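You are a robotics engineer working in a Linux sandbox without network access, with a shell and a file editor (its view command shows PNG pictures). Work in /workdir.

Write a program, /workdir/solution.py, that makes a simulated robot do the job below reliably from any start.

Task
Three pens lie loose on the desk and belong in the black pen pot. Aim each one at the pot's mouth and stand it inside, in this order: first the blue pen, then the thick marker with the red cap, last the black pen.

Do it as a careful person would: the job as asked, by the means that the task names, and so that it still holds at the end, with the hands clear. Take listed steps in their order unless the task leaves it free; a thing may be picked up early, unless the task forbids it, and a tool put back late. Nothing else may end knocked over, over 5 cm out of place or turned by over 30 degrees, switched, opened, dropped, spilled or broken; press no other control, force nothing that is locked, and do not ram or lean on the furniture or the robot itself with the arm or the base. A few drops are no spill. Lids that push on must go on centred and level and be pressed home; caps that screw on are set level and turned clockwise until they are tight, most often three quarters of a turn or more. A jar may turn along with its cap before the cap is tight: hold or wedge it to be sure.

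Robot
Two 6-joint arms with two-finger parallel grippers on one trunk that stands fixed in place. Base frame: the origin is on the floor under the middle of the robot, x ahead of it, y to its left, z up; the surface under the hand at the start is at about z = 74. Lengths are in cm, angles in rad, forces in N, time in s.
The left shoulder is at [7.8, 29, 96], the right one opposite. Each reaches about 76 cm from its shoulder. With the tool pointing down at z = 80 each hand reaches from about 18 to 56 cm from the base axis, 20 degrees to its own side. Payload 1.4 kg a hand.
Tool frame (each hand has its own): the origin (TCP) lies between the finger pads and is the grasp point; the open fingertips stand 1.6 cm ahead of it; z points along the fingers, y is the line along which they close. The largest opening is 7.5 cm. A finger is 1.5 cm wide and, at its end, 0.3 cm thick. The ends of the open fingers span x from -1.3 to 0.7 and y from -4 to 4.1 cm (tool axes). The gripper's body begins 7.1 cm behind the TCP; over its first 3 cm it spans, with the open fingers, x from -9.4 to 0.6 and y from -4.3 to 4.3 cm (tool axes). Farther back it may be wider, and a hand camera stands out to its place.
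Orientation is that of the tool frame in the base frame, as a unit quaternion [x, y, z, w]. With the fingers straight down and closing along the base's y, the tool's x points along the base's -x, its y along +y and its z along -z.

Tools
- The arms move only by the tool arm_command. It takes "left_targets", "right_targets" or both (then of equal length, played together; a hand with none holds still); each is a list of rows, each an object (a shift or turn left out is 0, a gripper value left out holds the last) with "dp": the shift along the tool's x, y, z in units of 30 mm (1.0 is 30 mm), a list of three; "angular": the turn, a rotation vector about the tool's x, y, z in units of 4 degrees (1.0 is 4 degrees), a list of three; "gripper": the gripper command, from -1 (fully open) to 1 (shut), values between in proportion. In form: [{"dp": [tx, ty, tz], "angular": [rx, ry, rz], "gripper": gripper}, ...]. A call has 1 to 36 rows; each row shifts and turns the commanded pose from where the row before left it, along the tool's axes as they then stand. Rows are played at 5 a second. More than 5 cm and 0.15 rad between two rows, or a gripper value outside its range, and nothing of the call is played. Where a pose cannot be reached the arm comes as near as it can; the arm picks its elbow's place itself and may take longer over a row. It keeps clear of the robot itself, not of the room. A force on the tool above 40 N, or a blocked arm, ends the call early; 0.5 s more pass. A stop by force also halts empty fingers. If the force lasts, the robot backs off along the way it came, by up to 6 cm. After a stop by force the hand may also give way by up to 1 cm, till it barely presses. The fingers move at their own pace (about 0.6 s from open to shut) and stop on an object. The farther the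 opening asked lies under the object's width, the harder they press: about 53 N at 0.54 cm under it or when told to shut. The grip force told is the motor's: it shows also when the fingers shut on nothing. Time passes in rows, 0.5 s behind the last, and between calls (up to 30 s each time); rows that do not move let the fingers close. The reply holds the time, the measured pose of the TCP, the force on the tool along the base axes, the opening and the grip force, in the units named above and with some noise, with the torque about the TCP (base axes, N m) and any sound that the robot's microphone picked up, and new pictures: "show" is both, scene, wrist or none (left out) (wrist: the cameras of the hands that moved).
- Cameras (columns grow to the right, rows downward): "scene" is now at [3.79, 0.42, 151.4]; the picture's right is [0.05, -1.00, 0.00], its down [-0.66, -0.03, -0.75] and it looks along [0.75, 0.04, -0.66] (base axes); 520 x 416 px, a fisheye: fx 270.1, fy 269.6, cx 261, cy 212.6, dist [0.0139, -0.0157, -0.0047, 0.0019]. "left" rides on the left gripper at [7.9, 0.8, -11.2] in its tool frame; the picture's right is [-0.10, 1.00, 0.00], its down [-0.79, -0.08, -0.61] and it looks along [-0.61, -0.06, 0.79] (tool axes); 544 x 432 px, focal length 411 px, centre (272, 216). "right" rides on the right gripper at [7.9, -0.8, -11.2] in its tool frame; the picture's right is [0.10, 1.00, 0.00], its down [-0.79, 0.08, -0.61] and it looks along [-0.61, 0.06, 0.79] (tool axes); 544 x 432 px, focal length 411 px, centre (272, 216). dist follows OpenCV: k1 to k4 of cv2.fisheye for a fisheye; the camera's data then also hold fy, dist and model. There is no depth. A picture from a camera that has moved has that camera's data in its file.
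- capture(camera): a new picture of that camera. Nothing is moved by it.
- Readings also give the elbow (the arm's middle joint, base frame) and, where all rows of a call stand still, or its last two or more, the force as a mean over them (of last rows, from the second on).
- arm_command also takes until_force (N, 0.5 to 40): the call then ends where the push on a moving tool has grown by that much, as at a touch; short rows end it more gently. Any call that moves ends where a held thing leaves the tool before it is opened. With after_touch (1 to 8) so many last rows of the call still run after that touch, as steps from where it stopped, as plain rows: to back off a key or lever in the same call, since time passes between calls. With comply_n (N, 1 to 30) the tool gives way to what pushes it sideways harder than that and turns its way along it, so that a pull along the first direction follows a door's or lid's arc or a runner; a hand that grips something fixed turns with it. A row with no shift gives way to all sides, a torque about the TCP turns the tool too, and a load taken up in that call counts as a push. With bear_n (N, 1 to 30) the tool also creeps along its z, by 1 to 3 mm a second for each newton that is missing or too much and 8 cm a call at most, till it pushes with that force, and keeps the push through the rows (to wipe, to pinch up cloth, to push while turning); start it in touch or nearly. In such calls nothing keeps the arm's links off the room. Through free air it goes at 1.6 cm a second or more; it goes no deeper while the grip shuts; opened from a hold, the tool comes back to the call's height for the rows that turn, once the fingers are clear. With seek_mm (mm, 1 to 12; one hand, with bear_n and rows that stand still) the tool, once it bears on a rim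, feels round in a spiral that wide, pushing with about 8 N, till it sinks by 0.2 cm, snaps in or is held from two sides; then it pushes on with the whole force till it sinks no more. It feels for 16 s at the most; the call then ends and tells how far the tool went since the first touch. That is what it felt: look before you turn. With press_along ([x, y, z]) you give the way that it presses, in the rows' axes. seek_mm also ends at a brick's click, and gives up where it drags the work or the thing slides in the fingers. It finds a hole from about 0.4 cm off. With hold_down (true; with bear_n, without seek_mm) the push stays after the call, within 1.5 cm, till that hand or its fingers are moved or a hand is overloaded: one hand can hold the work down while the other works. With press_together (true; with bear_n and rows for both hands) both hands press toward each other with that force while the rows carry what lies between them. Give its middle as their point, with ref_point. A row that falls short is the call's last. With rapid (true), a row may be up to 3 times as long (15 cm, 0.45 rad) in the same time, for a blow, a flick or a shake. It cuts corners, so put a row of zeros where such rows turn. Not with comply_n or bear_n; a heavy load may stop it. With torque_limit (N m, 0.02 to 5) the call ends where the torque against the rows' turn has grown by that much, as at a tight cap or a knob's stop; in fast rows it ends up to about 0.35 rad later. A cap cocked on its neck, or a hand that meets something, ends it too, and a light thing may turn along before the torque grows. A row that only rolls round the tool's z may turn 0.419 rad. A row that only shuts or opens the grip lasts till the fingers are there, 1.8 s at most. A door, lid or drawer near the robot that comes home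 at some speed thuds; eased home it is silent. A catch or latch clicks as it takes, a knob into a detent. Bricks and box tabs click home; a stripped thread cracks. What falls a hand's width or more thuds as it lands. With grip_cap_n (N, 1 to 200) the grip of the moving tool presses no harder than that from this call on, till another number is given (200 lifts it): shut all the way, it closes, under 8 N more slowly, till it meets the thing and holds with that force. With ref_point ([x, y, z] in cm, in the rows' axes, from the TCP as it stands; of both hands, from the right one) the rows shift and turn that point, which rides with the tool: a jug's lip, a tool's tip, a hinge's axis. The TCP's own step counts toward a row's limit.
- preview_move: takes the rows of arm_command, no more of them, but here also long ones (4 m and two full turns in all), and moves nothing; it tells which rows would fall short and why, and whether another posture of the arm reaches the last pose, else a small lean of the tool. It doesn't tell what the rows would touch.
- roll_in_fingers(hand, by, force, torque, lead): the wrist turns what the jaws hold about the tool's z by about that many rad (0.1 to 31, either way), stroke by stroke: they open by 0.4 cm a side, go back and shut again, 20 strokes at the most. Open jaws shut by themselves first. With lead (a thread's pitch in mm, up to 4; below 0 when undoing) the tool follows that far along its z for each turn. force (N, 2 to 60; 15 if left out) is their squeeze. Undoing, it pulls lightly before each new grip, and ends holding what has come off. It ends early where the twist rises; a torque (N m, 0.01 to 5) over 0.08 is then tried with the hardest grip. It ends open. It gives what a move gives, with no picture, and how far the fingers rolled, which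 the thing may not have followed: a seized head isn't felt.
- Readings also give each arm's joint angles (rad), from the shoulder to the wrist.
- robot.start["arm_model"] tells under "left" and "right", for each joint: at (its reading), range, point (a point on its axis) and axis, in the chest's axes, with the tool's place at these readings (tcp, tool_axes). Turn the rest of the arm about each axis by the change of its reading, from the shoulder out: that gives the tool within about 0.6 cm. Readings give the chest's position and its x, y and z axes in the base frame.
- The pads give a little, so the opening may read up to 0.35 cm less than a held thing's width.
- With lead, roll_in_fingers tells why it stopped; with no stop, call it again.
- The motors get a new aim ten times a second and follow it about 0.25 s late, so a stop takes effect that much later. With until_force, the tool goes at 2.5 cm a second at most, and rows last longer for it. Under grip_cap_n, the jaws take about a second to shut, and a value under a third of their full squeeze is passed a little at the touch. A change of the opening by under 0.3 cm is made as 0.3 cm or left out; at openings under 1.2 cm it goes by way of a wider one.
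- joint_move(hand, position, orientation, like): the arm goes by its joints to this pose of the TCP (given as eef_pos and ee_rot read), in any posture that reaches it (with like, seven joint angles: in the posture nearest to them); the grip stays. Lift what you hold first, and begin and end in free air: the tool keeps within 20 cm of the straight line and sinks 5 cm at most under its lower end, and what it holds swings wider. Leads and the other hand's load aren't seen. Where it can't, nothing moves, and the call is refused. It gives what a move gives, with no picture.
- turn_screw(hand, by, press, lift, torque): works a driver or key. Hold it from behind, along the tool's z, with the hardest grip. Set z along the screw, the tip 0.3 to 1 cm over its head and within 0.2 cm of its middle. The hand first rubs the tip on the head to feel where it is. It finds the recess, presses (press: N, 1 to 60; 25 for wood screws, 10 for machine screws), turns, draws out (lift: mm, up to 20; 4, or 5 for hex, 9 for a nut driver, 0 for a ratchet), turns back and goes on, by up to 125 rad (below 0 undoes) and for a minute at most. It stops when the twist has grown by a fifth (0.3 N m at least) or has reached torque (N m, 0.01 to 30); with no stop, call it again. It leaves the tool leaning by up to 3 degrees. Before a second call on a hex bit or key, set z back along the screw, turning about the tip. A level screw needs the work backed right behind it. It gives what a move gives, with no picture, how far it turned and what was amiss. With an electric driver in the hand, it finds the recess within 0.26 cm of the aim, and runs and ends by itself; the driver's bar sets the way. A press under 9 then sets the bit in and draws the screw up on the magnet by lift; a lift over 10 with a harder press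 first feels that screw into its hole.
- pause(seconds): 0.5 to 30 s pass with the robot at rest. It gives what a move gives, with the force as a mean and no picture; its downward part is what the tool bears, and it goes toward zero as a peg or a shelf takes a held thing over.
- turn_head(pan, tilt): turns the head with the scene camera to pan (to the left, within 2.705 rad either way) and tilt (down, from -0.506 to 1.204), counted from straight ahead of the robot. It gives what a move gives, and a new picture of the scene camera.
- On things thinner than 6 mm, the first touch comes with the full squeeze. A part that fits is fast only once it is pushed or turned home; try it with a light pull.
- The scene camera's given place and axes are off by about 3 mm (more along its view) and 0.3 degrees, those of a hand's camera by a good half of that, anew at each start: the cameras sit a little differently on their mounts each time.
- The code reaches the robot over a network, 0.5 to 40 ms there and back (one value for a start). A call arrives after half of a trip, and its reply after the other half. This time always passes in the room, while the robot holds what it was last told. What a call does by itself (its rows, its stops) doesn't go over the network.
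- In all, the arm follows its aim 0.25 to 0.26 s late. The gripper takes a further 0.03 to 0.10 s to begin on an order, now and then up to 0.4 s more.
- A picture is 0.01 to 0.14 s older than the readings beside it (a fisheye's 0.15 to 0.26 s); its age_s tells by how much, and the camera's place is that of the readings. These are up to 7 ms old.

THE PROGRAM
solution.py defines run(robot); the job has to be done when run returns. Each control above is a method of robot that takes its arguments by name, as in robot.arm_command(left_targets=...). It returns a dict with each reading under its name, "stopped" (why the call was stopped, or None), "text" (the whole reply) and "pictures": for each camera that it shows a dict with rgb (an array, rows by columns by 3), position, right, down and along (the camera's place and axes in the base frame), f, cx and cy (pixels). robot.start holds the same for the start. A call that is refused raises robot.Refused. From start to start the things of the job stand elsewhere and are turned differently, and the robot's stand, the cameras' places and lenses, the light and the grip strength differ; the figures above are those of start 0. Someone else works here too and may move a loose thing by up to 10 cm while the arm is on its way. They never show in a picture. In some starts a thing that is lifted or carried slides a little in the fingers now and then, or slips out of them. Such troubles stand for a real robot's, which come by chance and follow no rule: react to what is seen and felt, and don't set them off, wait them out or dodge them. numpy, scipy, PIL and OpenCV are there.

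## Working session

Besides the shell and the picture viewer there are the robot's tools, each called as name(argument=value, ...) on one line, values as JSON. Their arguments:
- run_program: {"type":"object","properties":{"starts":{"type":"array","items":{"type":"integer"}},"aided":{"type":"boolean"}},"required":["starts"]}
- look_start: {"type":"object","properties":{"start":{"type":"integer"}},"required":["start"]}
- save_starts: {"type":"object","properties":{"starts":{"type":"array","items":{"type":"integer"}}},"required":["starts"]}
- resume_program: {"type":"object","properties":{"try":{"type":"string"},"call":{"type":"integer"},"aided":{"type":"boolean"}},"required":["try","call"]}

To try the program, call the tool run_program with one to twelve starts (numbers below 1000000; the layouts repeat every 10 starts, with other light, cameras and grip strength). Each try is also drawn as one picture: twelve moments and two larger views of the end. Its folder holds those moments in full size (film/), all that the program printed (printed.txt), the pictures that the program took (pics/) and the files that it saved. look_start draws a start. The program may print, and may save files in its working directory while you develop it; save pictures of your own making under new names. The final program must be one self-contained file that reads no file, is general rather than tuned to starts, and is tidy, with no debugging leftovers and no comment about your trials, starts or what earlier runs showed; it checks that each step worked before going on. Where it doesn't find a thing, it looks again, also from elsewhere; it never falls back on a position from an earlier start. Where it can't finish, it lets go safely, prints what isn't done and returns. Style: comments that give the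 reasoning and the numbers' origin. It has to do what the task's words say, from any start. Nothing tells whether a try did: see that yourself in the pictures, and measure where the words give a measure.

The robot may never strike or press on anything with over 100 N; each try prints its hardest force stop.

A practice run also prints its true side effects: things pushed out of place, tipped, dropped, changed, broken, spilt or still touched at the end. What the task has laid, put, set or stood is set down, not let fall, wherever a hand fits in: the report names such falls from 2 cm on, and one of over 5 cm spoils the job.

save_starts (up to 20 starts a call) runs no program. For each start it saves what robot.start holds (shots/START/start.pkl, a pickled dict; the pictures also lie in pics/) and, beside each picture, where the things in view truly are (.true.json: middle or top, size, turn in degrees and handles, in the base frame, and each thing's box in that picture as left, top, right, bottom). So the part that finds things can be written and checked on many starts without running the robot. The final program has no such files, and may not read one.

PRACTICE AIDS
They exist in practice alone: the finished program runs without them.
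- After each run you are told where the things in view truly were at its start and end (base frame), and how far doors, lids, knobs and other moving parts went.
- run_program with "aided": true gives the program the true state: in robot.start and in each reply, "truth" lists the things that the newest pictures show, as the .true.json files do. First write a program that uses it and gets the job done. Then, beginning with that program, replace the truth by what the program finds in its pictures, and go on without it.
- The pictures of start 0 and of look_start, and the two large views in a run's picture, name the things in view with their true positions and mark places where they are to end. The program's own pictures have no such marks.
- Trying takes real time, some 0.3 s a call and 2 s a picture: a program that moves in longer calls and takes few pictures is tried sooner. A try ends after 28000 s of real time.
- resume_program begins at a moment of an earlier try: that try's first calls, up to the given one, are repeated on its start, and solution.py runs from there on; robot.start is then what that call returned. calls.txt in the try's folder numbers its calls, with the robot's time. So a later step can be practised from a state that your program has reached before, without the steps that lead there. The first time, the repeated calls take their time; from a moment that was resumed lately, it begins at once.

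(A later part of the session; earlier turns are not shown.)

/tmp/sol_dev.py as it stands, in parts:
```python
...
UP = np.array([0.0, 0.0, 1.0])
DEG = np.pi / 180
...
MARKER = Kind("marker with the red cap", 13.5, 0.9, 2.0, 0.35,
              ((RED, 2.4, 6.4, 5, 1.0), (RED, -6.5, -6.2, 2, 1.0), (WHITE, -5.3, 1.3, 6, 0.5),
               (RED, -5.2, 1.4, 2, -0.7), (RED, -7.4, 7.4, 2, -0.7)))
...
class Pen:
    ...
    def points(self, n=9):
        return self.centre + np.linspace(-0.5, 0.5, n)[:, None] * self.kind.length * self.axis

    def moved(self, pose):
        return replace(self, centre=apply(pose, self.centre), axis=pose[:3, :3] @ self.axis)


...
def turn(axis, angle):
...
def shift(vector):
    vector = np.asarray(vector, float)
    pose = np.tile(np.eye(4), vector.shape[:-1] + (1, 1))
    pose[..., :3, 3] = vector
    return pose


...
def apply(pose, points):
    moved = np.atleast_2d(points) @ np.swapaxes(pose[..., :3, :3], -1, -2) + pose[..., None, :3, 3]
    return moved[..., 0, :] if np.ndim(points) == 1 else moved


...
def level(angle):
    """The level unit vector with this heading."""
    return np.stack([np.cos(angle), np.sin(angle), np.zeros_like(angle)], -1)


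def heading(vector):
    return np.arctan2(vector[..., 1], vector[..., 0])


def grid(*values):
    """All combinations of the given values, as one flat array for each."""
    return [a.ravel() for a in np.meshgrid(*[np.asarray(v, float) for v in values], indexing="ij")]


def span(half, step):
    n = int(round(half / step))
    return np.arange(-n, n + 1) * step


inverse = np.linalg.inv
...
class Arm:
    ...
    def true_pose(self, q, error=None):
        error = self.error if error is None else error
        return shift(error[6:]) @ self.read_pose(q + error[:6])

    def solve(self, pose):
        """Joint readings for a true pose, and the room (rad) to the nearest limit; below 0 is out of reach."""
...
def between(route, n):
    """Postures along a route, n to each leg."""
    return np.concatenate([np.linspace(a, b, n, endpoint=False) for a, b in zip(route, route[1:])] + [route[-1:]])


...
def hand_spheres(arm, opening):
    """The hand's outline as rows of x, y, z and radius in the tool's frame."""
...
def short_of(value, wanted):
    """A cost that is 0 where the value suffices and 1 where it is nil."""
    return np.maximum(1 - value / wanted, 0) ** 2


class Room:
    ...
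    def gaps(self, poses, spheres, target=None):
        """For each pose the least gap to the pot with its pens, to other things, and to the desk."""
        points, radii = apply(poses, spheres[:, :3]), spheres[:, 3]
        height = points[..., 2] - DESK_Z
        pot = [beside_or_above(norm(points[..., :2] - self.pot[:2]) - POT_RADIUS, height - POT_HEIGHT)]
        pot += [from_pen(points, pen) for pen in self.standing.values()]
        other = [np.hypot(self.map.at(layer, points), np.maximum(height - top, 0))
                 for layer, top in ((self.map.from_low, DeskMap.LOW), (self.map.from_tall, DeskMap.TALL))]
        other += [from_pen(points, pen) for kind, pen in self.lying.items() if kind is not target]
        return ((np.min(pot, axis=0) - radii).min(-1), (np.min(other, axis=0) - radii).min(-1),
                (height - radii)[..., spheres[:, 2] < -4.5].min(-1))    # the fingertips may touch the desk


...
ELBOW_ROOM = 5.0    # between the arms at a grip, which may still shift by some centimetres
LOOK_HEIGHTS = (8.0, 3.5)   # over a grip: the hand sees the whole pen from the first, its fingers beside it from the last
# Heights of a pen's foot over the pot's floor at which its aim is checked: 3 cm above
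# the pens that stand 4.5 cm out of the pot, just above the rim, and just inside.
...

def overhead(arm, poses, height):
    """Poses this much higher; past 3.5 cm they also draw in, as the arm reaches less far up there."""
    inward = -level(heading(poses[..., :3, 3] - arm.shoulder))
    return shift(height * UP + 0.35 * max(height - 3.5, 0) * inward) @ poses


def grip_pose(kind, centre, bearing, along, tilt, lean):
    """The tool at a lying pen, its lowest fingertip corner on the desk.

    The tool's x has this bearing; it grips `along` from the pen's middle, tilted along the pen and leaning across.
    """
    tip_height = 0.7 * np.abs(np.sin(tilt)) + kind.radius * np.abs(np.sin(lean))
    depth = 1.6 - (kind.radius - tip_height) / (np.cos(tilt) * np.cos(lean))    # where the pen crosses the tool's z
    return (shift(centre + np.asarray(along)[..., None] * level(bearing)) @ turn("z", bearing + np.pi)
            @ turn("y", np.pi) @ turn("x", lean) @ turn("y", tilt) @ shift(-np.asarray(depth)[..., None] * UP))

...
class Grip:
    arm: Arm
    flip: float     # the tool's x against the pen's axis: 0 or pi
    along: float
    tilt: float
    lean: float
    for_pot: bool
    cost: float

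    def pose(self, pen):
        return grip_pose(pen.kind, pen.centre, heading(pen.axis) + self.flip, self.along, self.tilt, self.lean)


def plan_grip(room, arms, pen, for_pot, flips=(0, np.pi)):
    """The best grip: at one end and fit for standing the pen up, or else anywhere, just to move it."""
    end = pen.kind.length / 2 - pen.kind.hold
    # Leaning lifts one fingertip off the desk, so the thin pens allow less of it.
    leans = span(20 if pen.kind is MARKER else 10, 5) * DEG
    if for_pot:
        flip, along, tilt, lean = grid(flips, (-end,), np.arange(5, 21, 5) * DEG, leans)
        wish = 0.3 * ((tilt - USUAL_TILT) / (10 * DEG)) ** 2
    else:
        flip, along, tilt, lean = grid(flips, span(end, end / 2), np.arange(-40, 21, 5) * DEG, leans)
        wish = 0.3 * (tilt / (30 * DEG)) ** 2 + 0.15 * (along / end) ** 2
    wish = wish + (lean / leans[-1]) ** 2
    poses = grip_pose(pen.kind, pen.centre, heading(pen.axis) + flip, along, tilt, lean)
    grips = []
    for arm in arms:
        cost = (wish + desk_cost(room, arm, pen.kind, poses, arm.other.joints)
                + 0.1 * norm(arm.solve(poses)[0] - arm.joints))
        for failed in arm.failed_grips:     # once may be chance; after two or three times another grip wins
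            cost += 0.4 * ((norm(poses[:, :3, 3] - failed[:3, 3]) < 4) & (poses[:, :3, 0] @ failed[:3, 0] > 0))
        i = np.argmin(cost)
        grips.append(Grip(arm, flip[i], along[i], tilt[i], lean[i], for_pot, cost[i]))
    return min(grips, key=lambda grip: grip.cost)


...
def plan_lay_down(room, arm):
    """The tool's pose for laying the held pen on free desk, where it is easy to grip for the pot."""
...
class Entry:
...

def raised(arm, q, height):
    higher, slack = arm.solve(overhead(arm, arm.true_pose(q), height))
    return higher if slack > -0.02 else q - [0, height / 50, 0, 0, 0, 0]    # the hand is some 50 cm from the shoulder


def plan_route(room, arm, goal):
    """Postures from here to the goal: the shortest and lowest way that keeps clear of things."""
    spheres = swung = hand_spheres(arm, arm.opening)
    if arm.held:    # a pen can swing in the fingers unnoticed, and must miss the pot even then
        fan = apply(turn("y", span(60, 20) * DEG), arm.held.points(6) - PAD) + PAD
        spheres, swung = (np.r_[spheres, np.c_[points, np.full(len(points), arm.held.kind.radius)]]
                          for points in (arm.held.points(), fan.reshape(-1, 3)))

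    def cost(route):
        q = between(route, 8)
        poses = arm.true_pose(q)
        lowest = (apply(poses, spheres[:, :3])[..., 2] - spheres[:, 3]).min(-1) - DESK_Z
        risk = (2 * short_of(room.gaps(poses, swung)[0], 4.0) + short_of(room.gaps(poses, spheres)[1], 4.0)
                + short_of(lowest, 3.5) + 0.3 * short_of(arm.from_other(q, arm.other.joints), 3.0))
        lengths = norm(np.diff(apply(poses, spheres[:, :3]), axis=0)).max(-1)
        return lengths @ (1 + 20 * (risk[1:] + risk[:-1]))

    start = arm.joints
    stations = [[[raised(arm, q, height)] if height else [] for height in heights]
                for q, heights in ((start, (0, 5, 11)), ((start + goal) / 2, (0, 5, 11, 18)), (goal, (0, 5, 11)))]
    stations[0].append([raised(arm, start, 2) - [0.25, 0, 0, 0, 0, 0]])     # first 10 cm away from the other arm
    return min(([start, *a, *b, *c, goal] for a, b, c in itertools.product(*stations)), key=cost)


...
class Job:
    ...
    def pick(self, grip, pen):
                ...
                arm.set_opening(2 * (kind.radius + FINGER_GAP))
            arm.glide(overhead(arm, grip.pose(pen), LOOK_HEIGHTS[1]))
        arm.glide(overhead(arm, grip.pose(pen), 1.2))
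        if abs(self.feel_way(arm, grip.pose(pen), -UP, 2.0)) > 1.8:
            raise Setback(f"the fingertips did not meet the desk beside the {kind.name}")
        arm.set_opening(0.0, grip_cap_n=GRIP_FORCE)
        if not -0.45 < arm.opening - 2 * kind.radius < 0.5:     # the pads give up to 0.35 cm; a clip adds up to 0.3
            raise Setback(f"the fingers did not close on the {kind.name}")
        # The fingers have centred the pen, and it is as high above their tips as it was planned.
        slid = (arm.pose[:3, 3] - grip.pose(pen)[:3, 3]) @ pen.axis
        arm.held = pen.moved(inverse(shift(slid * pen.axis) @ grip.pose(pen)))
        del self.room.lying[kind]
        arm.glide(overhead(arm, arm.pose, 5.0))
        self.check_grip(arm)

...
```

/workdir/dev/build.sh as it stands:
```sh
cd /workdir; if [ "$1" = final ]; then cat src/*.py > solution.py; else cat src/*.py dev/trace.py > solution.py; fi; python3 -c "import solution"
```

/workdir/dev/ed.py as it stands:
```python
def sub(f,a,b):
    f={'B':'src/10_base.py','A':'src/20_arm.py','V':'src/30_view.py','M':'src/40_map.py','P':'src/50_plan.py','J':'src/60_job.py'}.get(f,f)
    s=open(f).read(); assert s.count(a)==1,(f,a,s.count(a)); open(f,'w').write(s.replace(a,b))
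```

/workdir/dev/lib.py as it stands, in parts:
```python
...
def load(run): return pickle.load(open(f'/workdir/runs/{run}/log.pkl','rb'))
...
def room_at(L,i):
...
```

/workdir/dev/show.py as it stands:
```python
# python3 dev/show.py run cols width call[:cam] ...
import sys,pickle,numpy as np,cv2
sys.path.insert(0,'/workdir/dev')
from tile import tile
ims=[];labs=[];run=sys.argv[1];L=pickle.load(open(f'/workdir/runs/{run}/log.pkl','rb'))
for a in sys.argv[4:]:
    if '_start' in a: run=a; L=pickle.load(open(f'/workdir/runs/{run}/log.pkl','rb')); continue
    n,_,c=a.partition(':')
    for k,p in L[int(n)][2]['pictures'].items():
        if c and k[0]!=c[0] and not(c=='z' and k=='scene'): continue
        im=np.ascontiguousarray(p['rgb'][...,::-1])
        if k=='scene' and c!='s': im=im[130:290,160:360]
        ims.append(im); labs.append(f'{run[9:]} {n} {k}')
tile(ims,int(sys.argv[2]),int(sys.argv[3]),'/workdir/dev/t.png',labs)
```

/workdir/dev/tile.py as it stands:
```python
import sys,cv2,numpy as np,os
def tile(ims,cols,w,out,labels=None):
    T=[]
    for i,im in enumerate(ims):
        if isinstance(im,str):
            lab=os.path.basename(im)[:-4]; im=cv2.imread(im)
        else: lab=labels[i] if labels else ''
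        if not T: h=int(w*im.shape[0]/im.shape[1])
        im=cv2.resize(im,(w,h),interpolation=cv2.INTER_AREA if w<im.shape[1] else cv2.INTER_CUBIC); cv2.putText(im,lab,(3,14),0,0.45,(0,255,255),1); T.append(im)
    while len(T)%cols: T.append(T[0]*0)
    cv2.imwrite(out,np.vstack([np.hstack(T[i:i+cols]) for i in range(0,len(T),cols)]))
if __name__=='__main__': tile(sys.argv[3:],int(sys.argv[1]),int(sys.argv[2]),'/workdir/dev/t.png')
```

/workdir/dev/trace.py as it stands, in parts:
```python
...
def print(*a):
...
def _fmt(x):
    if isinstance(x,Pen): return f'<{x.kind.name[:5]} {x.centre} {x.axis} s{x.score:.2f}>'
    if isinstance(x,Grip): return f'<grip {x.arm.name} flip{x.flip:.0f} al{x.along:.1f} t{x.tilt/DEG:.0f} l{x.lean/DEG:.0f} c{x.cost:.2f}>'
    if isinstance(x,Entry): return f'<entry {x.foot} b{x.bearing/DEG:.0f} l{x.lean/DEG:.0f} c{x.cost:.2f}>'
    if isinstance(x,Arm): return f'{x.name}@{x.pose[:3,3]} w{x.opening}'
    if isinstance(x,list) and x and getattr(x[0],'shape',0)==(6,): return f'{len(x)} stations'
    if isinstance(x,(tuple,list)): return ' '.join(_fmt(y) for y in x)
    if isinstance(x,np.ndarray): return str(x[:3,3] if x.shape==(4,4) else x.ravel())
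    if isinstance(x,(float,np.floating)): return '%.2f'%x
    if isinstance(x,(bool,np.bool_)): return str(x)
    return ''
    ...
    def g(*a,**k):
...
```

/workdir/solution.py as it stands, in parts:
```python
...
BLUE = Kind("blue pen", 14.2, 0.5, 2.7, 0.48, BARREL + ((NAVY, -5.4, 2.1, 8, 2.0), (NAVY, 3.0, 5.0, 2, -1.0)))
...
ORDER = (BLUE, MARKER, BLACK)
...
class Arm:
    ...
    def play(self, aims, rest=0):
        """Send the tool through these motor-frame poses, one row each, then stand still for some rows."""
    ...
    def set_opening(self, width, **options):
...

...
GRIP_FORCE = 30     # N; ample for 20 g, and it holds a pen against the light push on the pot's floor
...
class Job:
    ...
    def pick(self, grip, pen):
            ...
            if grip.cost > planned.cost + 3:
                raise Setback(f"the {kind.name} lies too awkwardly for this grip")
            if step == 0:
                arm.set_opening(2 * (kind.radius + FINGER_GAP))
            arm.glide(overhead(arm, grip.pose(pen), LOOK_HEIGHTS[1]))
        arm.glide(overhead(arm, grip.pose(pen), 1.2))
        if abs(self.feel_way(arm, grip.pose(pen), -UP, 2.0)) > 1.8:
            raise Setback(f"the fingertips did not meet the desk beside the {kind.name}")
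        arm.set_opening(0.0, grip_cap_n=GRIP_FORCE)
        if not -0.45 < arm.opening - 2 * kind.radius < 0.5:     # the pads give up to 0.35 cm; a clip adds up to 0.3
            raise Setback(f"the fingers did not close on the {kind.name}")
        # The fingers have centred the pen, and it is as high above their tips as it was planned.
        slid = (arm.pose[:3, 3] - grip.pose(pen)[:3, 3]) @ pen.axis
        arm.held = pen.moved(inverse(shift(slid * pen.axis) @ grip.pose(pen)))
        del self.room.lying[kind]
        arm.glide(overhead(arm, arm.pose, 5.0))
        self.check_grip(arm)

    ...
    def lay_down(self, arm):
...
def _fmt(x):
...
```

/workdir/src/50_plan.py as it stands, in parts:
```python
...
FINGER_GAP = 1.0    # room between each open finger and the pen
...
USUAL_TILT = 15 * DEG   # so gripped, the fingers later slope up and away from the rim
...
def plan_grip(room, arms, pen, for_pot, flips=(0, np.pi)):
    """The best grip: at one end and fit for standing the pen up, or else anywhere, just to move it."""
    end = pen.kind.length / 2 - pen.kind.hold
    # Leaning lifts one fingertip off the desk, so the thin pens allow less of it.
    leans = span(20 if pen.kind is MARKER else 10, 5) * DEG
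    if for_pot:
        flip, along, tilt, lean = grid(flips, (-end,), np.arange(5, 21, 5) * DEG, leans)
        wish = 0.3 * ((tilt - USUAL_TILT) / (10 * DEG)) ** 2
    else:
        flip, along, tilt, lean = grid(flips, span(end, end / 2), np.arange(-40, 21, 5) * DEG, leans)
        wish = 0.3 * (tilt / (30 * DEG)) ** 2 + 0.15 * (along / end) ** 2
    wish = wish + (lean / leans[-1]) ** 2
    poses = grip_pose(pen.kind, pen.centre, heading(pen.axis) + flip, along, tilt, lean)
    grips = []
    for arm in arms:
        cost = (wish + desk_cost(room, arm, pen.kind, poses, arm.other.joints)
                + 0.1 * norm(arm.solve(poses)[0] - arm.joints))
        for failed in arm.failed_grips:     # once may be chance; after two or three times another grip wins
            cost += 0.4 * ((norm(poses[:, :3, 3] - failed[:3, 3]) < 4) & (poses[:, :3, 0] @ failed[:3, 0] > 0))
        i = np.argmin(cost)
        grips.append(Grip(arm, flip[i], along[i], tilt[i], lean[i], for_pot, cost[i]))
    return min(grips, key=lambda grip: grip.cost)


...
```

```bash
cd /workdir; rm -rf src_v3; cp -r src src_v3; python3 - <<'E'
import sys; sys.path.insert(0,'dev'); from ed import sub
sub('P','''LOOK_HEIGHTS = (8.0, 3.5)   # over a grip: the hand sees the whole pen from the first, its fingers beside it from the last
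''','''LOOK_HEIGHTS = (8.0, 3.5)   # over a grip: the hand first sees the whole pen, then its fingers beside it
''')
sub('P','''def overhead(arm, poses, height):
    """Poses this much higher; past 3.5 cm they also draw in, as the arm reaches less far up there."""
    inward = -level(heading(poses[..., :3, 3] - arm.shoulder))
    return shift(height * UP + 0.35 * max(height - 3.5, 0) * inward) @ poses


def grip_pose(kind, centre, bearing, along, tilt, lean):
    """The tool at a lying pen, its lowest fingertip corner on the desk.

    The tool's x has this bearing; it grips `along` from the pen's middle, tilted along the pen and leaning across.
    """
    tip_height = 0.7 * np.abs(np.sin(tilt)) + kind.radius * np.abs(np.sin(lean))
    depth = 1.6 - (kind.radius - tip_height) / (np.cos(tilt) * np.cos(lean))    # where the pen crosses the tool's z
    return (shift(centre + np.asarray(along)[..., None] * level(bearing)) @ turn("z", bearing + np.pi)
''','''def overhead(arm, poses, height, nearer=0.0):
    """Poses so much higher and nearer the shoulder. Past 3.5 cm they draw in anyway: the arm reaches less up there."""
    inward = -level(heading(poses[..., :3, 3] - arm.shoulder))
    return shift(height * UP + (nearer + 0.35 * max(height - 3.5, 0)) * inward) @ poses


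def grip_pose(kind, centre, bearing, along, tilt, lean, skew=0.0):
    """The tool at a lying pen, its lowest fingertip corner on the desk.

    The tool's x has the pen's bearing, but for a skew about the vertical. It grips `along` from the
    pen's middle, tilted along the pen and leaning across.
    """
    tip_height = 0.7 * np.abs(np.sin(tilt)) + kind.radius * np.abs(np.sin(lean))
    depth = 1.6 - (kind.radius - tip_height) / (np.cos(tilt) * np.cos(lean))    # where the pen crosses the tool's z
    return (shift(centre + np.asarray(along)[..., None] * level(bearing)) @ turn("z", bearing + skew + np.pi)
''')
sub('P','''    lean: float
    for_pot: bool
    cost: float

    def pose(self, pen):
        return grip_pose(pen.kind, pen.centre, heading(pen.axis) + self.flip, self.along, self.tilt, self.lean)
''','''    lean: float
    skew: float
    for_pot: bool
    cost: float

    def pose(self, pen):
        bearing = heading(pen.axis) + self.flip
        return grip_pose(pen.kind, pen.centre, bearing, self.along, self.tilt, self.lean, self.skew)


def skew_cost(room, pen, bearing, along, skew):
    """Fingers that close askew swing the pen into line.

    That reaches some 6 cm farther for a pen that lies across the arm. But it is the last choice: at
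    30 degrees it leaves the fingers half of their room, and the pen's ends must not sweep into anything.
    """
    centres = pen.centre + along[:, None] * (level(bearing) - level(bearing + skew))
    rod = np.array([(x, 0, 0, pen.kind.radius) for x in np.linspace(-0.5, 0.5, 7) * pen.kind.length])
    pot, other, _ = room.gaps(shift(centres) @ turn("z", bearing + skew), rod, pen.kind)
    return np.abs(skew) / (15 * DEG) * (1.5 + 3 * short_of(pot, 1.0) + 0.3 * short_of(other, 1.0))
''')
sub('P','''        flip, along, tilt, lean = grid(flips, (-end,), np.arange(5, 21, 5) * DEG, leans)
''','''        flip, along, tilt, lean, skew = grid(flips, [-end], np.arange(5, 21, 5) * DEG, leans, [0])
''')
sub('P','''        flip, along, tilt, lean = grid(flips, span(end, end / 2), np.arange(-40, 21, 5) * DEG, leans)
''','''        flip, along, tilt, lean, skew = grid(flips, span(end, end / 2), np.arange(-40, 21, 5) * DEG, leans,
                                             span(30, 15) * DEG)
''')
sub('P','''    wish = wish + (lean / leans[-1]) ** 2
    poses = grip_pose(pen.kind, pen.centre, heading(pen.axis) + flip, along, tilt, lean)
''','''    bearing = heading(pen.axis) + flip
    wish = wish + (lean / leans[-1]) ** 2 + skew_cost(room, pen, bearing, along, skew)
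    poses = grip_pose(pen.kind, pen.centre, bearing, along, tilt, lean, skew)
''')
sub('P','''lean[i], for_pot, cost[i]))''','''lean[i], skew[i], for_pot, cost[i]))''')
sub('M','''                (height - radii)[..., spheres[:, 2] < -4.5].min(-1))    # the fingertips may touch the desk''',
'''                np.where(spheres[:, 2] < -4.5, height - radii, np.inf).min(-1))     # the fingertips may touch the desk''')
sub('P','''        return lengths @ (1 + 20 * (risk[1:] + risk[:-1]))
''','''        # The higher a pen is carried, the farther it bounces if it slips: a centimetre up is worth three of detour.
        return lengths @ (1 + 20 * (risk[1:] + risk[:-1])) + (3 * lowest.max() if arm.held else 0)
''')
sub('P','''def raised(arm, q, height):
    higher, slack = arm.solve(overhead(arm, arm.true_pose(q), height))
''','''def raised(arm, q, height, nearer=0.0):
    higher, slack = arm.solve(overhead(arm, arm.true_pose(q), height, nearer))
''')
sub('P','''    stations[0].append([raised(arm, start, 2) - [0.25, 0, 0, 0, 0, 0]])     # first 10 cm away from the other arm
''','''    stations[0].append([raised(arm, start, 2) - [0.25, 0, 0, 0, 0, 0]])     # first 10 cm away from the other arm
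    stations[0].append([raised(arm, start, 1, nearer=14.0)])                # first back, past the pot
''')
sub('J','''        # The fingers have centred the pen, and it is as high above their tips as it was planned.
        slid = (arm.pose[:3, 3] - grip.pose(pen)[:3, 3]) @ pen.axis
        arm.held = pen.moved(inverse(shift(slid * pen.axis) @ grip.pose(pen)))
''','''        # The fingers have centred and squared the pen, and it is as high above their tips as it was planned.
        slid = (arm.pose[:3, 3] - grip.pose(pen)[:3, 3]) @ pen.axis
        arm.held = pen.moved(inverse(shift(slid * pen.axis) @ replace(grip, skew=0.0).pose(pen)))
''')
sub('dev/trace.py',"l{x.lean/DEG:.0f} c{x.cost:.2f}>'\n    if isinstance(x,Entry)","l{x.lean/DEG:.0f} sk{x.skew/DEG:.0f} c{x.cost:.2f}>'\n    if isinstance(x,Entry)")
E
cat > dev/e32.py <<'E'
from lib import *
L=load('012_start101')
room,r,l=room_at(L,126)
t=time.time(); g=plan_grip(room,[r,l],room.lying[MARKER],False); print(time.time()-t,g.arm.name,g.flip,g.along,np.array([g.tilt,g.lean,g.skew])/DEG,g.cost)
room,r,l=room_at(L,107)
r.reply=l.reply=L[122][2]; del room.lying[MARKER]
r.held=Pen(MARKER,np.array([2.39,0,-0.32]),np.array([-0.82,0,0.57]))
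pose=plan_lay_down(room,r); goal=r.solve(overhead(r,pose,4.5))[0]
rt=plan_route(room,r,goal); print(r.true_pose(np.array(rt))[:,:3,3])
sp=hand_spheres(r,r.opening); sp=np.r_[sp,np.c_[r.held.points(),np.full(9,.9)]]
for route in (rt,[r.joints,goal],[r.joints,raised(r,r.joints,1,14.),goal],[r.joints,raised(r,r.joints,3,14.),goal]):
    P=r.true_pose(between(route,6)); g=room.gaps(P,sp); print('pot',g[0],'\nother',g[1],'\nlow',(apply(P,sp[:,:3])[...,2]-sp[:,3]).min(-1)-74,'\n')
E
cd dev; python3 e32.py
```

```text
0.03436732292175293 right 3.141592653589793 0.0 [-40. -20.  30.] 9.477400230384754
[[ 67.66 -11.55  78.26]
 [ 54.24 -15.57  79.26]
 [ 46.72  -4.92  80.53]]
pot [ 3.18  3.57  4.21  5.19  6.69  8.51 10.37  8.88  7.75  7.04  6.8   7.01  7.62] 
other [ 3.36  3.19  3.23  4.06  5.61  6.27  5.63  7.34  9.3  10.45  9.61  8.73  7.88] 
low [2.16 2.48 2.75 2.96 3.1  3.17 3.16 2.93 2.87 2.99 3.31 3.82 4.52] 

pot [ 3.18  0.61 -0.08 -0.    1.43  4.15  7.62] 
other [ 3.36  6.2   9.03 12.17 13.5  10.51  7.88] 
low [2.16 2.34 2.61 2.97 3.41 3.94 4.52] 

pot [ 3.18  3.57  4.21  5.19  6.69  8.51 10.37  8.88  7.75  7.04  6.8   7.01  7.62] 
other [ 3.36  3.19  3.23  4.06  5.61  6.27  5.63  7.34  9.3  10.45  9.61  8.73  7.88] 
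low [2.16 2.48 2.75 2.96 3.1  3.17 3.16 2.93 2.87 2.99 3.31 3.82 4.52] 

pot [ 3.18  3.71  4.3   5.22  6.76  8.52 10.37  8.89  7.77  7.07  6.83  7.03  7.62] 
other [ 3.36  3.21  3.35  4.31  5.93  7.01  6.25  7.9   9.57 11.08 10.07  8.99  7.88] 
low [2.16 2.93 3.61 4.19 4.65 4.98 5.16 4.62 4.24 4.04 4.02 4.18 4.52] 
```

```bash
cd /workdir; cat > dev/resume.py <<'E'

_run0=run
def run(robot):
    import types
    st=robot.arm_command(left_targets=[{}],right_targets=[{}],show="both")
    class R:
        start=st; Refused=robot.Refused
        def __getattr__(s,n): return getattr(robot,n)
    _i=Job.__init__
    def init(self,r): _i(self,r); self.aimed={BLUE}
    Job.__init__=init
    _run0(R())
E
sh dev/build.sh; cat dev/resume.py >> solution.py
```

```text
(no output)
```

resume_program(try="012_start101", call=125, aided=true)

```text
start 101: the program ran to its end; ended at 628 s after 253 calls; force stops 0; side effects: none; picture: runs/013_start101/film.png
truly, at the start (base frame, cm): pen middle [54.8, -12.4, 74.5], turned -108.0 degrees; pen pot middle [63.1, -1.5, 78.9], turned 92.0 degrees; marker pen middle [66.1, -10.2, 74.9], turned -13.0 degrees; pen middle [58.0, 14.8, 74.5], turned 177.0 degrees
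truly, at the end (base frame, cm): pen middle [63.7, -1.7, 80.2], turned -164.0 degrees; pen pot middle [62.9, -0.9, 78.9], turned 91.0 degrees; marker pen middle [62.3, -1.0, 80.6], turned -142.0 degrees; pen middle [61.7, 1.5, 81.5], turned 107.0 degrees
(48) Looking again: the right arm can't reach.
(53) Looking again: the marker with the red cap lies too awkwardly for this grip.
(58) Looking again: the marker with the red cap lies too awkwardly for this grip.
(62) Looking again: the marker with the red cap lies too awkwardly for this grip.
(66) Looking again: the marker with the red cap lies too awkwardly for this grip.
(73) Looking again: the right arm can't reach.
(78) Looking again: the marker with the red cap lies too awkwardly for this grip.
(82) Looking again: the marker with the red cap lies too awkwardly for this grip.
(86) Looking again: the marker with the red cap lies too awkwardly for this grip.
(252) All three pens stand in the pot.
```

```bash
cd /workdir; grep -E "plan_grip|refine|Looking|pick|feel|marke|TEXT" runs/013_start101/trace.txt | cut -c1-200 | head -90
```

```text
[4 t193] find_pen  -> <marke [70.95 -9.21 74.9 ] [ 0.71 -0.7   0.  ] s0.58> 
[43 t281] find_pen  -> <marke [71.02 -9.23 74.9 ] [ 0.69 -0.72  0.  ] s0.57> 
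[43 t281] plan_grip  -> <grip right flip0 al-4.8 t5 l-20 sk0 cinf> 
[43 t281] plan_grip  -> <grip right flip3 al0.0 t-40 l-20 sk30 c8.59> 
[45] refine <marke [72.14 -9.53 74.9 ] [ 0.72 -0.7   0.  ] s0.75> moved [ 1.13 -0.31  0.  ] 1.9 deg
[45 t288] plan_grip  -> <grip right flip3 al2.4 t-40 l-20 sk15 c10.93> 
[48] refine <marke [72.22 -9.45 74.9 ] [ 0.61 -0.79  0.  ] s0.57> moved [0.08 0.08 0.  ] -7.9 deg
Looking again: the right arm can't reach.
[51 t299] find_pen  -> <marke [70.95 -9.21 74.9 ] [ 0.71 -0.7   0.  ] s0.59> 
[51 t299] plan_grip  -> <grip right flip0 al-4.8 t5 l-20 sk0 cinf> 
[51 t299] plan_grip  -> <grip right flip3 al0.0 t-40 l-20 sk30 c9.17> 
[53] refine <marke [71.78 -9.08 74.9 ] [ 0.67 -0.74  0.  ] s0.74> moved [0.83 0.13 0.  ] -3.4 deg
[53 t306] plan_grip  -> <grip right flip3 al2.4 t-40 l-20 sk30 c18.22> 
Looking again: the marker with the red cap lies too awkwardly for this grip.
[56 t312] find_pen  -> <marke [71.03 -9.24 74.9 ] [ 0.69 -0.72  0.  ] s0.58> 
[56 t312] plan_grip  -> <grip right flip0 al-4.8 t5 l-20 sk0 cinf> 
[56 t312] plan_grip  -> <grip right flip3 al0.0 t-40 l-20 sk30 c9.45> 
[58] refine <marke [72.05 -9.22 74.9 ] [ 0.68 -0.73  0.  ] s0.74> moved [1.02 0.02 0.  ] -1.1 deg
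[58 t319] plan_grip  -> <grip right flip3 al2.4 t-40 l-20 sk30 c16.84> 
Looking again: the marker with the red cap lies too awkwardly for this grip.
[60 t323] find_pen  -> <marke [70.95 -9.21 74.9 ] [ 0.71 -0.7   0.  ] s0.59> 
[60 t323] plan_grip  -> <grip right flip0 al-4.8 t5 l-20 sk0 cinf> 
[60 t323] plan_grip  -> <grip right flip3 al0.0 t-40 l-20 sk30 c10.22> 
[62] refine <marke [72.05 -9.34 74.9 ] [ 0.71 -0.7   0.  ] s0.75> moved [ 1.1  -0.13  0.  ] 0.0 deg
[62 t330] plan_grip  -> <grip right flip3 al2.4 t-40 l-20 sk15 c13.25> 
Looking again: the marker with the red cap lies too awkwardly for this grip.
[64 t335] find_pen  -> <marke [71.02 -9.23 74.9 ] [ 0.69 -0.72  0.  ] s0.59> 
[64 t335] plan_grip  -> <grip right flip0 al-4.8 t5 l-20 sk0 cinf> 
[64 t335] plan_grip  -> <grip right flip3 al0.0 t-40 l-20 sk30 c10.17> 
[66] refine <marke [72.06 -9.01 74.9 ] [ 0.65 -0.76  0.  ] s0.74> moved [1.04 0.22 0.  ] -3.0 deg
[66 t342] plan_grip  -> <grip right flip3 al2.4 t-40 l-20 sk30 c18.43> 
Looking again: the marker with the red cap lies too awkwardly for this grip.
[68 t347] find_pen  -> <marke [70.95 -9.21 74.9 ] [ 0.71 -0.7   0.  ] s0.58> 
[68 t347] plan_grip  -> <grip right flip0 al-4.8 t5 l-20 sk0 cinf> 
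[68 t347] plan_grip  -> <grip right flip3 al0.0 t-40 l-20 sk30 c11.80> 
[70] refine <marke [72.15 -9.5  74.9 ] [ 0.72 -0.7   0.  ] s0.75> moved [ 1.2  -0.29  0.  ] 0.4 deg
[70 t354] plan_grip  -> <grip right flip3 al2.4 t-40 l-20 sk15 c13.91> 
[73] refine <marke [72.34 -9.31 74.9 ] [ 0.62 -0.78  0.  ] s0.54> moved [0.18 0.19 0.  ] -7.1 deg
Looking again: the right arm can't reach.
[76 t364] find_pen  -> <marke [71.09 -9.25 74.9 ] [ 0.69 -0.72  0.  ] s0.57> 
[76 t364] plan_grip  -> <grip right flip0 al-4.8 t5 l-20 sk0 cinf> 
[76 t364] plan_grip  -> <grip right flip3 al0.0 t-40 l-20 sk30 c10.95> 
[78] refine <marke [71.84 -9.22 74.9 ] [ 0.67 -0.74  0.  ] s0.74> moved [0.75 0.03 0.  ] -1.9 deg
[78 t372] plan_grip  -> <grip right flip3 al2.4 t-40 l-20 sk30 c19.09> 
Looking again: the marker with the red cap lies too awkwardly for this grip.
[80 t376] find_pen  -> <marke [71.02 -9.23 74.9 ] [ 0.69 -0.72  0.  ] s0.57> 
[80 t376] plan_grip  -> <grip right flip0 al-4.8 t5 l-20 sk0 cinf> 
[80 t376] plan_grip  -> <grip right flip3 al0.0 t-40 l-20 sk30 c11.43> 
[82] refine <marke [72.06 -9.18 74.9 ] [ 0.66 -0.75  0.  ] s0.74> moved [1.04 0.05 0.  ] -2.2 deg
[82 t384] plan_grip  -> <grip right flip3 al2.4 t-40 l-20 sk30 c18.58> 
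Looking again: the marker with the red cap lies too awkwardly for this grip.
[84 t388] find_pen  -> <marke [70.95 -9.21 74.9 ] [ 0.71 -0.7   0.  ] s0.58> 
[84 t388] plan_grip  -> <grip right flip0 al-4.8 t5 l-20 sk0 cinf> 
[84 t388] plan_grip  -> <grip right flip3 al0.0 t-40 l-20 sk30 c12.11> 
[86] refine <marke [71.93 -9.01 74.9 ] [ 0.67 -0.74  0.  ] s0.74> moved [0.98 0.19 0.  ] -3.0 deg
[86 t396] plan_grip  -> <grip right flip3 al2.4 t-40 l-20 sk30 c20.44> 
Looking again: the marker with the red cap lies too awkwardly for this grip.
[89 t402] find_pen  -> <marke [71.02 -9.23 74.9 ] [ 0.7  -0.71  0.  ] s0.59> 
[89 t402] plan_grip  -> <grip right flip0 al-4.8 t5 l-20 sk0 cinf> 
[89 t402] plan_grip  -> <grip right flip3 al0.0 t-40 l-20 sk30 c12.46> 
[91] refine <marke [72.18 -9.49 74.9 ] [ 0.72 -0.7   0.  ] s0.75> moved [ 1.16 -0.26  0.  ] 1.1 deg
[91 t409] plan_grip  -> <grip right flip3 al2.4 t-40 l-20 sk15 c15.39> 
[94] refine <marke [72.21 -9.37 74.9 ] [ 0.7  -0.72  0.  ] s0.52> moved [0.03 0.12 0.  ] -1.5 deg
[100 t419] feel_way right@[69.69 -7.41 76.31] w3.7 -> -0.40 
[102 t423] pick  ->  right@[68.61 -7.74 78.31] w1.58 <marke [-1.77  0.    2.89] [-0.77  0.    0.64] s0.52>
[107 t431] feel_way right@[42.57 -5.87 76.49] w1.55 -> -0.52 
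[113 t439] find_pen  -> <marke [44.79 -7.53 74.9 ] [ 0.73 -0.68  0.  ] s0.86> 
[113 t439] plan_grip  -> <grip right flip3 al-4.8 t15 l0 sk0 c0.21> 
[113 t439] plan_grip  -> <grip right flip3 al0.0 t0 l0 sk0 c0.20> 
[117] refine <marke [44.4  -7.68 74.9 ] [ 0.73 -0.68  0.  ] s0.77> moved [-0.39 -0.15  0.  ] 0.4 deg
[117 t449] plan_grip  -> <grip right flip3 al-4.8 t15 l0 sk0 c0.02> 
[120] refine <marke [44.52 -7.64 74.9 ] [ 0.74 -0.67  0.  ] s0.76> moved [0.12 0.04 0.  ] 0.4 deg
[126 t459] feel_way right@[ 48.27 -10.87  75.89] w3.96 -> -0.17 
[128 t462] pick  ->  right@[ 47.6  -11.19  78.81] w1.88 <marke [4.47 0.   2.05] [-0.97  0.   -0.26] s0.76>
[130 t469] find_held  -> <marke [5.7  0.19 1.81] [-0.97  0.   -0.23] s0.41> was <marke [4.47 0.   2.05] [-0.97  0.   -0.26] s0.76>| est [61.52 -0.69 95.88] tilt 89 true-est [0.68 0.19 0.42] yaw -81.0 
[133 t473] find_held  -> <marke [5.35 0.37 1.65] [-0.97  0.   -0.24] s0.48> was <marke [5.7  0.19 1.81] [-0.97  0.   -0.23] s0.41>| est [60.15 -1.98 98.19] tilt 82 true-est [0.65 0.38 0.21] yaw -134.0
[136 t477] find_held  -> <marke [5.01 0.69 1.56] [-0.96  0.   -0.28] s0.49> was <marke [5.35 0.37 1.65] [-0.97  0.   -0.24] s0.48>| est [60.8  -1.35 92.41] tilt 80 true-est [ 1.2  -0.15  0.09] yaw -13
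[144 t484] feel_way right@[61.3  -2.12 93.2 ] w1.85 -> -0.04 
[145 t484] find_held  -> <marke [4.97 0.56 1.72] [-0.96  0.   -0.28] s0.48> was <marke [5.01 0.69 1.56] [-0.96  0.   -0.28] s0.49>| est [61.56 -0.87 88.06] tilt 80 true-est [ 1.04 -0.23  0.04] yaw -13
[159 t495] feel_way right@[61.98 -1.19 86.2 ] w1.85 -> -0.01 
[159 t495] lower_in right@[61.98 -1.19 86.2 ] w1.85 -> <marke [4.97 0.56 1.72] [-0.96  0.   -0.28] s0.48> True 
[165 t504] find_standing  -> <marke [61.25 -1.12 80.36] [-0.3  -0.32  0.9 ] s0.49> | est [61.25 -1.12 80.36] tilt 64 true-est [0.45 0.32 0.44] yaw -145.0 tilt 104 z [74.2, 87.5]
[169 t512] find_pen  -> <marke [ 80.98 -13.08  74.9 ] [ 0.79 -0.61  0.  ] s0.11> 
[169 t512] plan_grip  -> <grip right flip0 al-4.4 t5 l-10 sk0 cinf> 
[169 t512] plan_grip  -> <grip left flip0 al2.2 t-20 l0 sk0 c0.35> 
[171] refine <black [58.39 15.41 74.5 ] [-0.99  0.12  0.  ] s0.82> moved [0.27 0.99 0.  ] -2.2 deg
[171 t518] plan_grip  -> <grip left flip0 al2.2 t-20 l0 sk0 c0.20> 
[174] refine <black [58.5  15.84 74.5 ] [-0.99  0.14  0.  ] s0.87> moved [0.12 0.44 0.  ] -1.1 deg
[181 t529] feel_way left@[55.86 16.24 75.85] w3.0 -> -0.11 
[183 t533] pick  ->  left@[54.92 16.44 78.16] w0.86 <black [-1.77  0.    1.97] [ 0.94 -0.   -0.34] s0.87>
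```

```bash
cd /workdir; cat > dev/e33.py <<'E'
from lib import *
import os
for d in sorted(glob.glob('/workdir/runs/01[2-9]_*')):
    if not os.path.exists(d+'/log.pkl'): continue
    L=load(os.path.basename(d))
    for i,(n,k,r,st) in enumerate(L):
        if k.get('grip_cap_n'):
            nm='left' if 'left_targets' in k else 'right'
            R=Rotation.from_quat(r[nm+'_ee_rot']).as_matrix()
            lean=np.degrees(np.arcsin(R[2,1]))
            if abs(lean)>7: print(os.path.basename(d),i,'lean %.0f'%lean,'dz %.2f'%(r[nm+'_eef_pos'][2]-L[i-1][2][nm+'_eef_pos'][2]),'w',r[nm+'_opening'],L[i+1][2][nm+'_opening'],'F',L[i-1][2][nm+'_contact_force'],r[nm+'_contact_force'])
E
cd dev; python3 e33.py; python3 show.py 013_start101 2 544 91:r 94:r
```

```text
012_start101 121 lean 25 dz 0.07 w 1.68 1.68 F [-9.7, -2.1, 5.1] [14.0, 3.1, 1.1]
012_start104 95 lean 9 dz -0.10 w 1.58 1.58 F [6.6, 2.9, 4.2] [-3.5, -1.1, 3.2]
012_start105 99 lean 8 dz -0.15 w 1.57 1.46 F [-3.3, -1.4, 6.6] [-0.1, 0.6, 5.6]
012_start106 237 lean 14 dz -0.10 w 0.88 0.0 F [-3.8, -1.8, 6.1] [0.1, 0.3, 2.9]
012_start109 145 lean -7 dz -0.10 w 1.59 1.59 F [-3.0, -4.3, 4.3] [2.0, 3.7, 4.5]
012_start111 121 lean 19 dz -0.09 w 1.8 1.8 F [8.7, 2.8, 4.8] [-0.3, -0.4, 2.4]
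012_start114 96 lean 8 dz -0.17 w 1.56 1.56 F [-6.0, -1.2, 1.5] [-3.4, -1.9, 1.5]
013_start101 101 lean 27 dz -0.22 w 1.62 1.58 F [10.2, 5.2, 3.4] [-15.9, -7.0, 4.0]
```

View /workdir/dev/t.png

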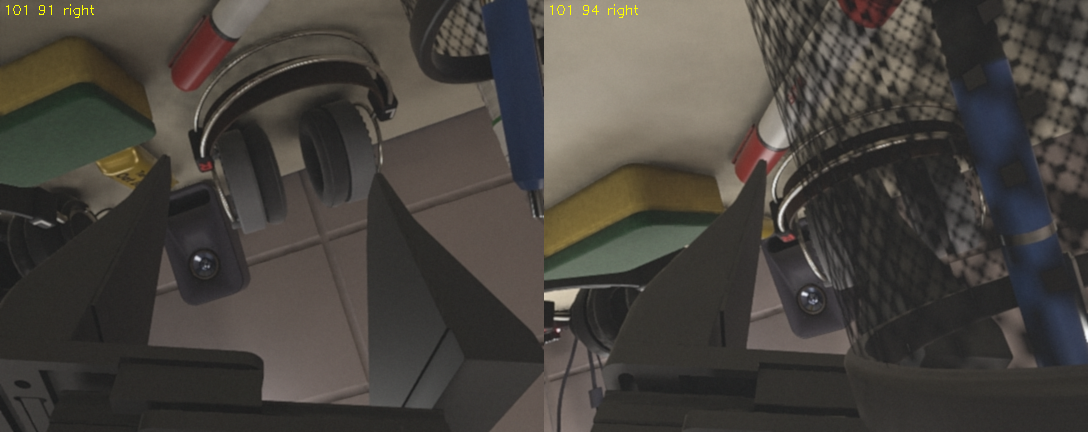

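```bash
cd /workdir; python3 - <<'E'
import sys; sys.path.insert(0,'dev'); from ed import sub
s=open('src/50_plan.py').read()
a=s.index('    # Leaning lifts one fingertip'); b=s.index('    poses = grip_pose(pen.kind, pen.centre, bearing, along, tilt, lean, skew)')
s=s[:a]+'''    # Leaning lifts one fingertip off the desk, so the thin pens allow less of it: at half as much
    # again as this, that tip still reaches just past the pen's widest part.
    much = 20 if pen.kind is MARKER else 10
    if for_pot:
        flip, along, tilt, lean, skew = grid(flips, [-end], np.arange(5, 21, 5) * DEG, span(much, 5) * DEG, [0])
        wish = 0.3 * ((tilt - USUAL_TILT) / (10 * DEG)) ** 2
    else:
        flip, along, tilt, lean, skew = grid(flips, span(end, end / 2), np.arange(-40, 21, 5) * DEG,
                                             span(1.5 * much, 5) * DEG, span(30, 15) * DEG)
        wish = 0.3 * (tilt / (30 * DEG)) ** 2 + 0.15 * (along / end) ** 2
    bearing = heading(pen.axis) + flip
    wish = wish + (lean / (much * DEG)) ** 2 + skew_cost(room, pen, bearing, along, skew)
'''+s[b:]
open('src/50_plan.py','w').write(s)
sub('J','''        arm.set_opening(0.0, grip_cap_n=GRIP_FORCE)
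''','''        if grip.lean:   # the lower fingertip rises as it closes; a little more push keeps it on the desk
            arm.play([shift(-FINGER_GAP * abs(np.sin(grip.lean)) * UP) @ arm.aim])
        arm.set_opening(0.0, grip_cap_n=GRIP_FORCE)
''')
E
cd dev; python3 e32.py | head -1; cd ..; cat > dev/extreme.py <<'E'

# ---- development only: first take every pen with an extreme grip
_adv=Job.advance; _DONE=set(); _grid=grid
def _a(self,kind):
    global grid
    if (id(self),kind) in _DONE: return _adv(self,kind)
    _DONE.add((id(self),kind))
    rng=np.random.default_rng(int(self.robot.start['pictures']['scene']['rgb'].sum())+ORDER.index(kind))
    pen=self.room.lying[kind]
    for _ in range(12):
        ln,sk=rng.choice([0,-1,0,-1,3]),rng.choice([0,-1,0,-1,2])
        grid=lambda *v:_grid(*v[:3],[v[3][ln]],[v[4][sk]])
        g=plan_grip(self.room,self.arms,pen,False); grid=_grid
        if g.cost<7: break
    else: return _adv(self,kind)
    print('STAGED',kind.name[:5],_fmt(g)); self.pick(g,pen); print('   held',g.arm.opening); self.lay_down(g.arm)
_pick=Job.pick; _pg=plan_grip
def _p(self,g,pen):
    global plan_grip
    if g.skew or abs(g.lean)>0.25: plan_grip=lambda *a,**k:g
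    try: return _pick(self,g,pen)
    finally: plan_grip=_pg
Job.advance=_a; Job.pick=_p
E
sh dev/build.sh; cat dev/extreme.py >> solution.py
```

```text
0.08920931816101074 right 3.141592653589793 -2.375 [-40. -25.  30.] 6.545629662694341
```

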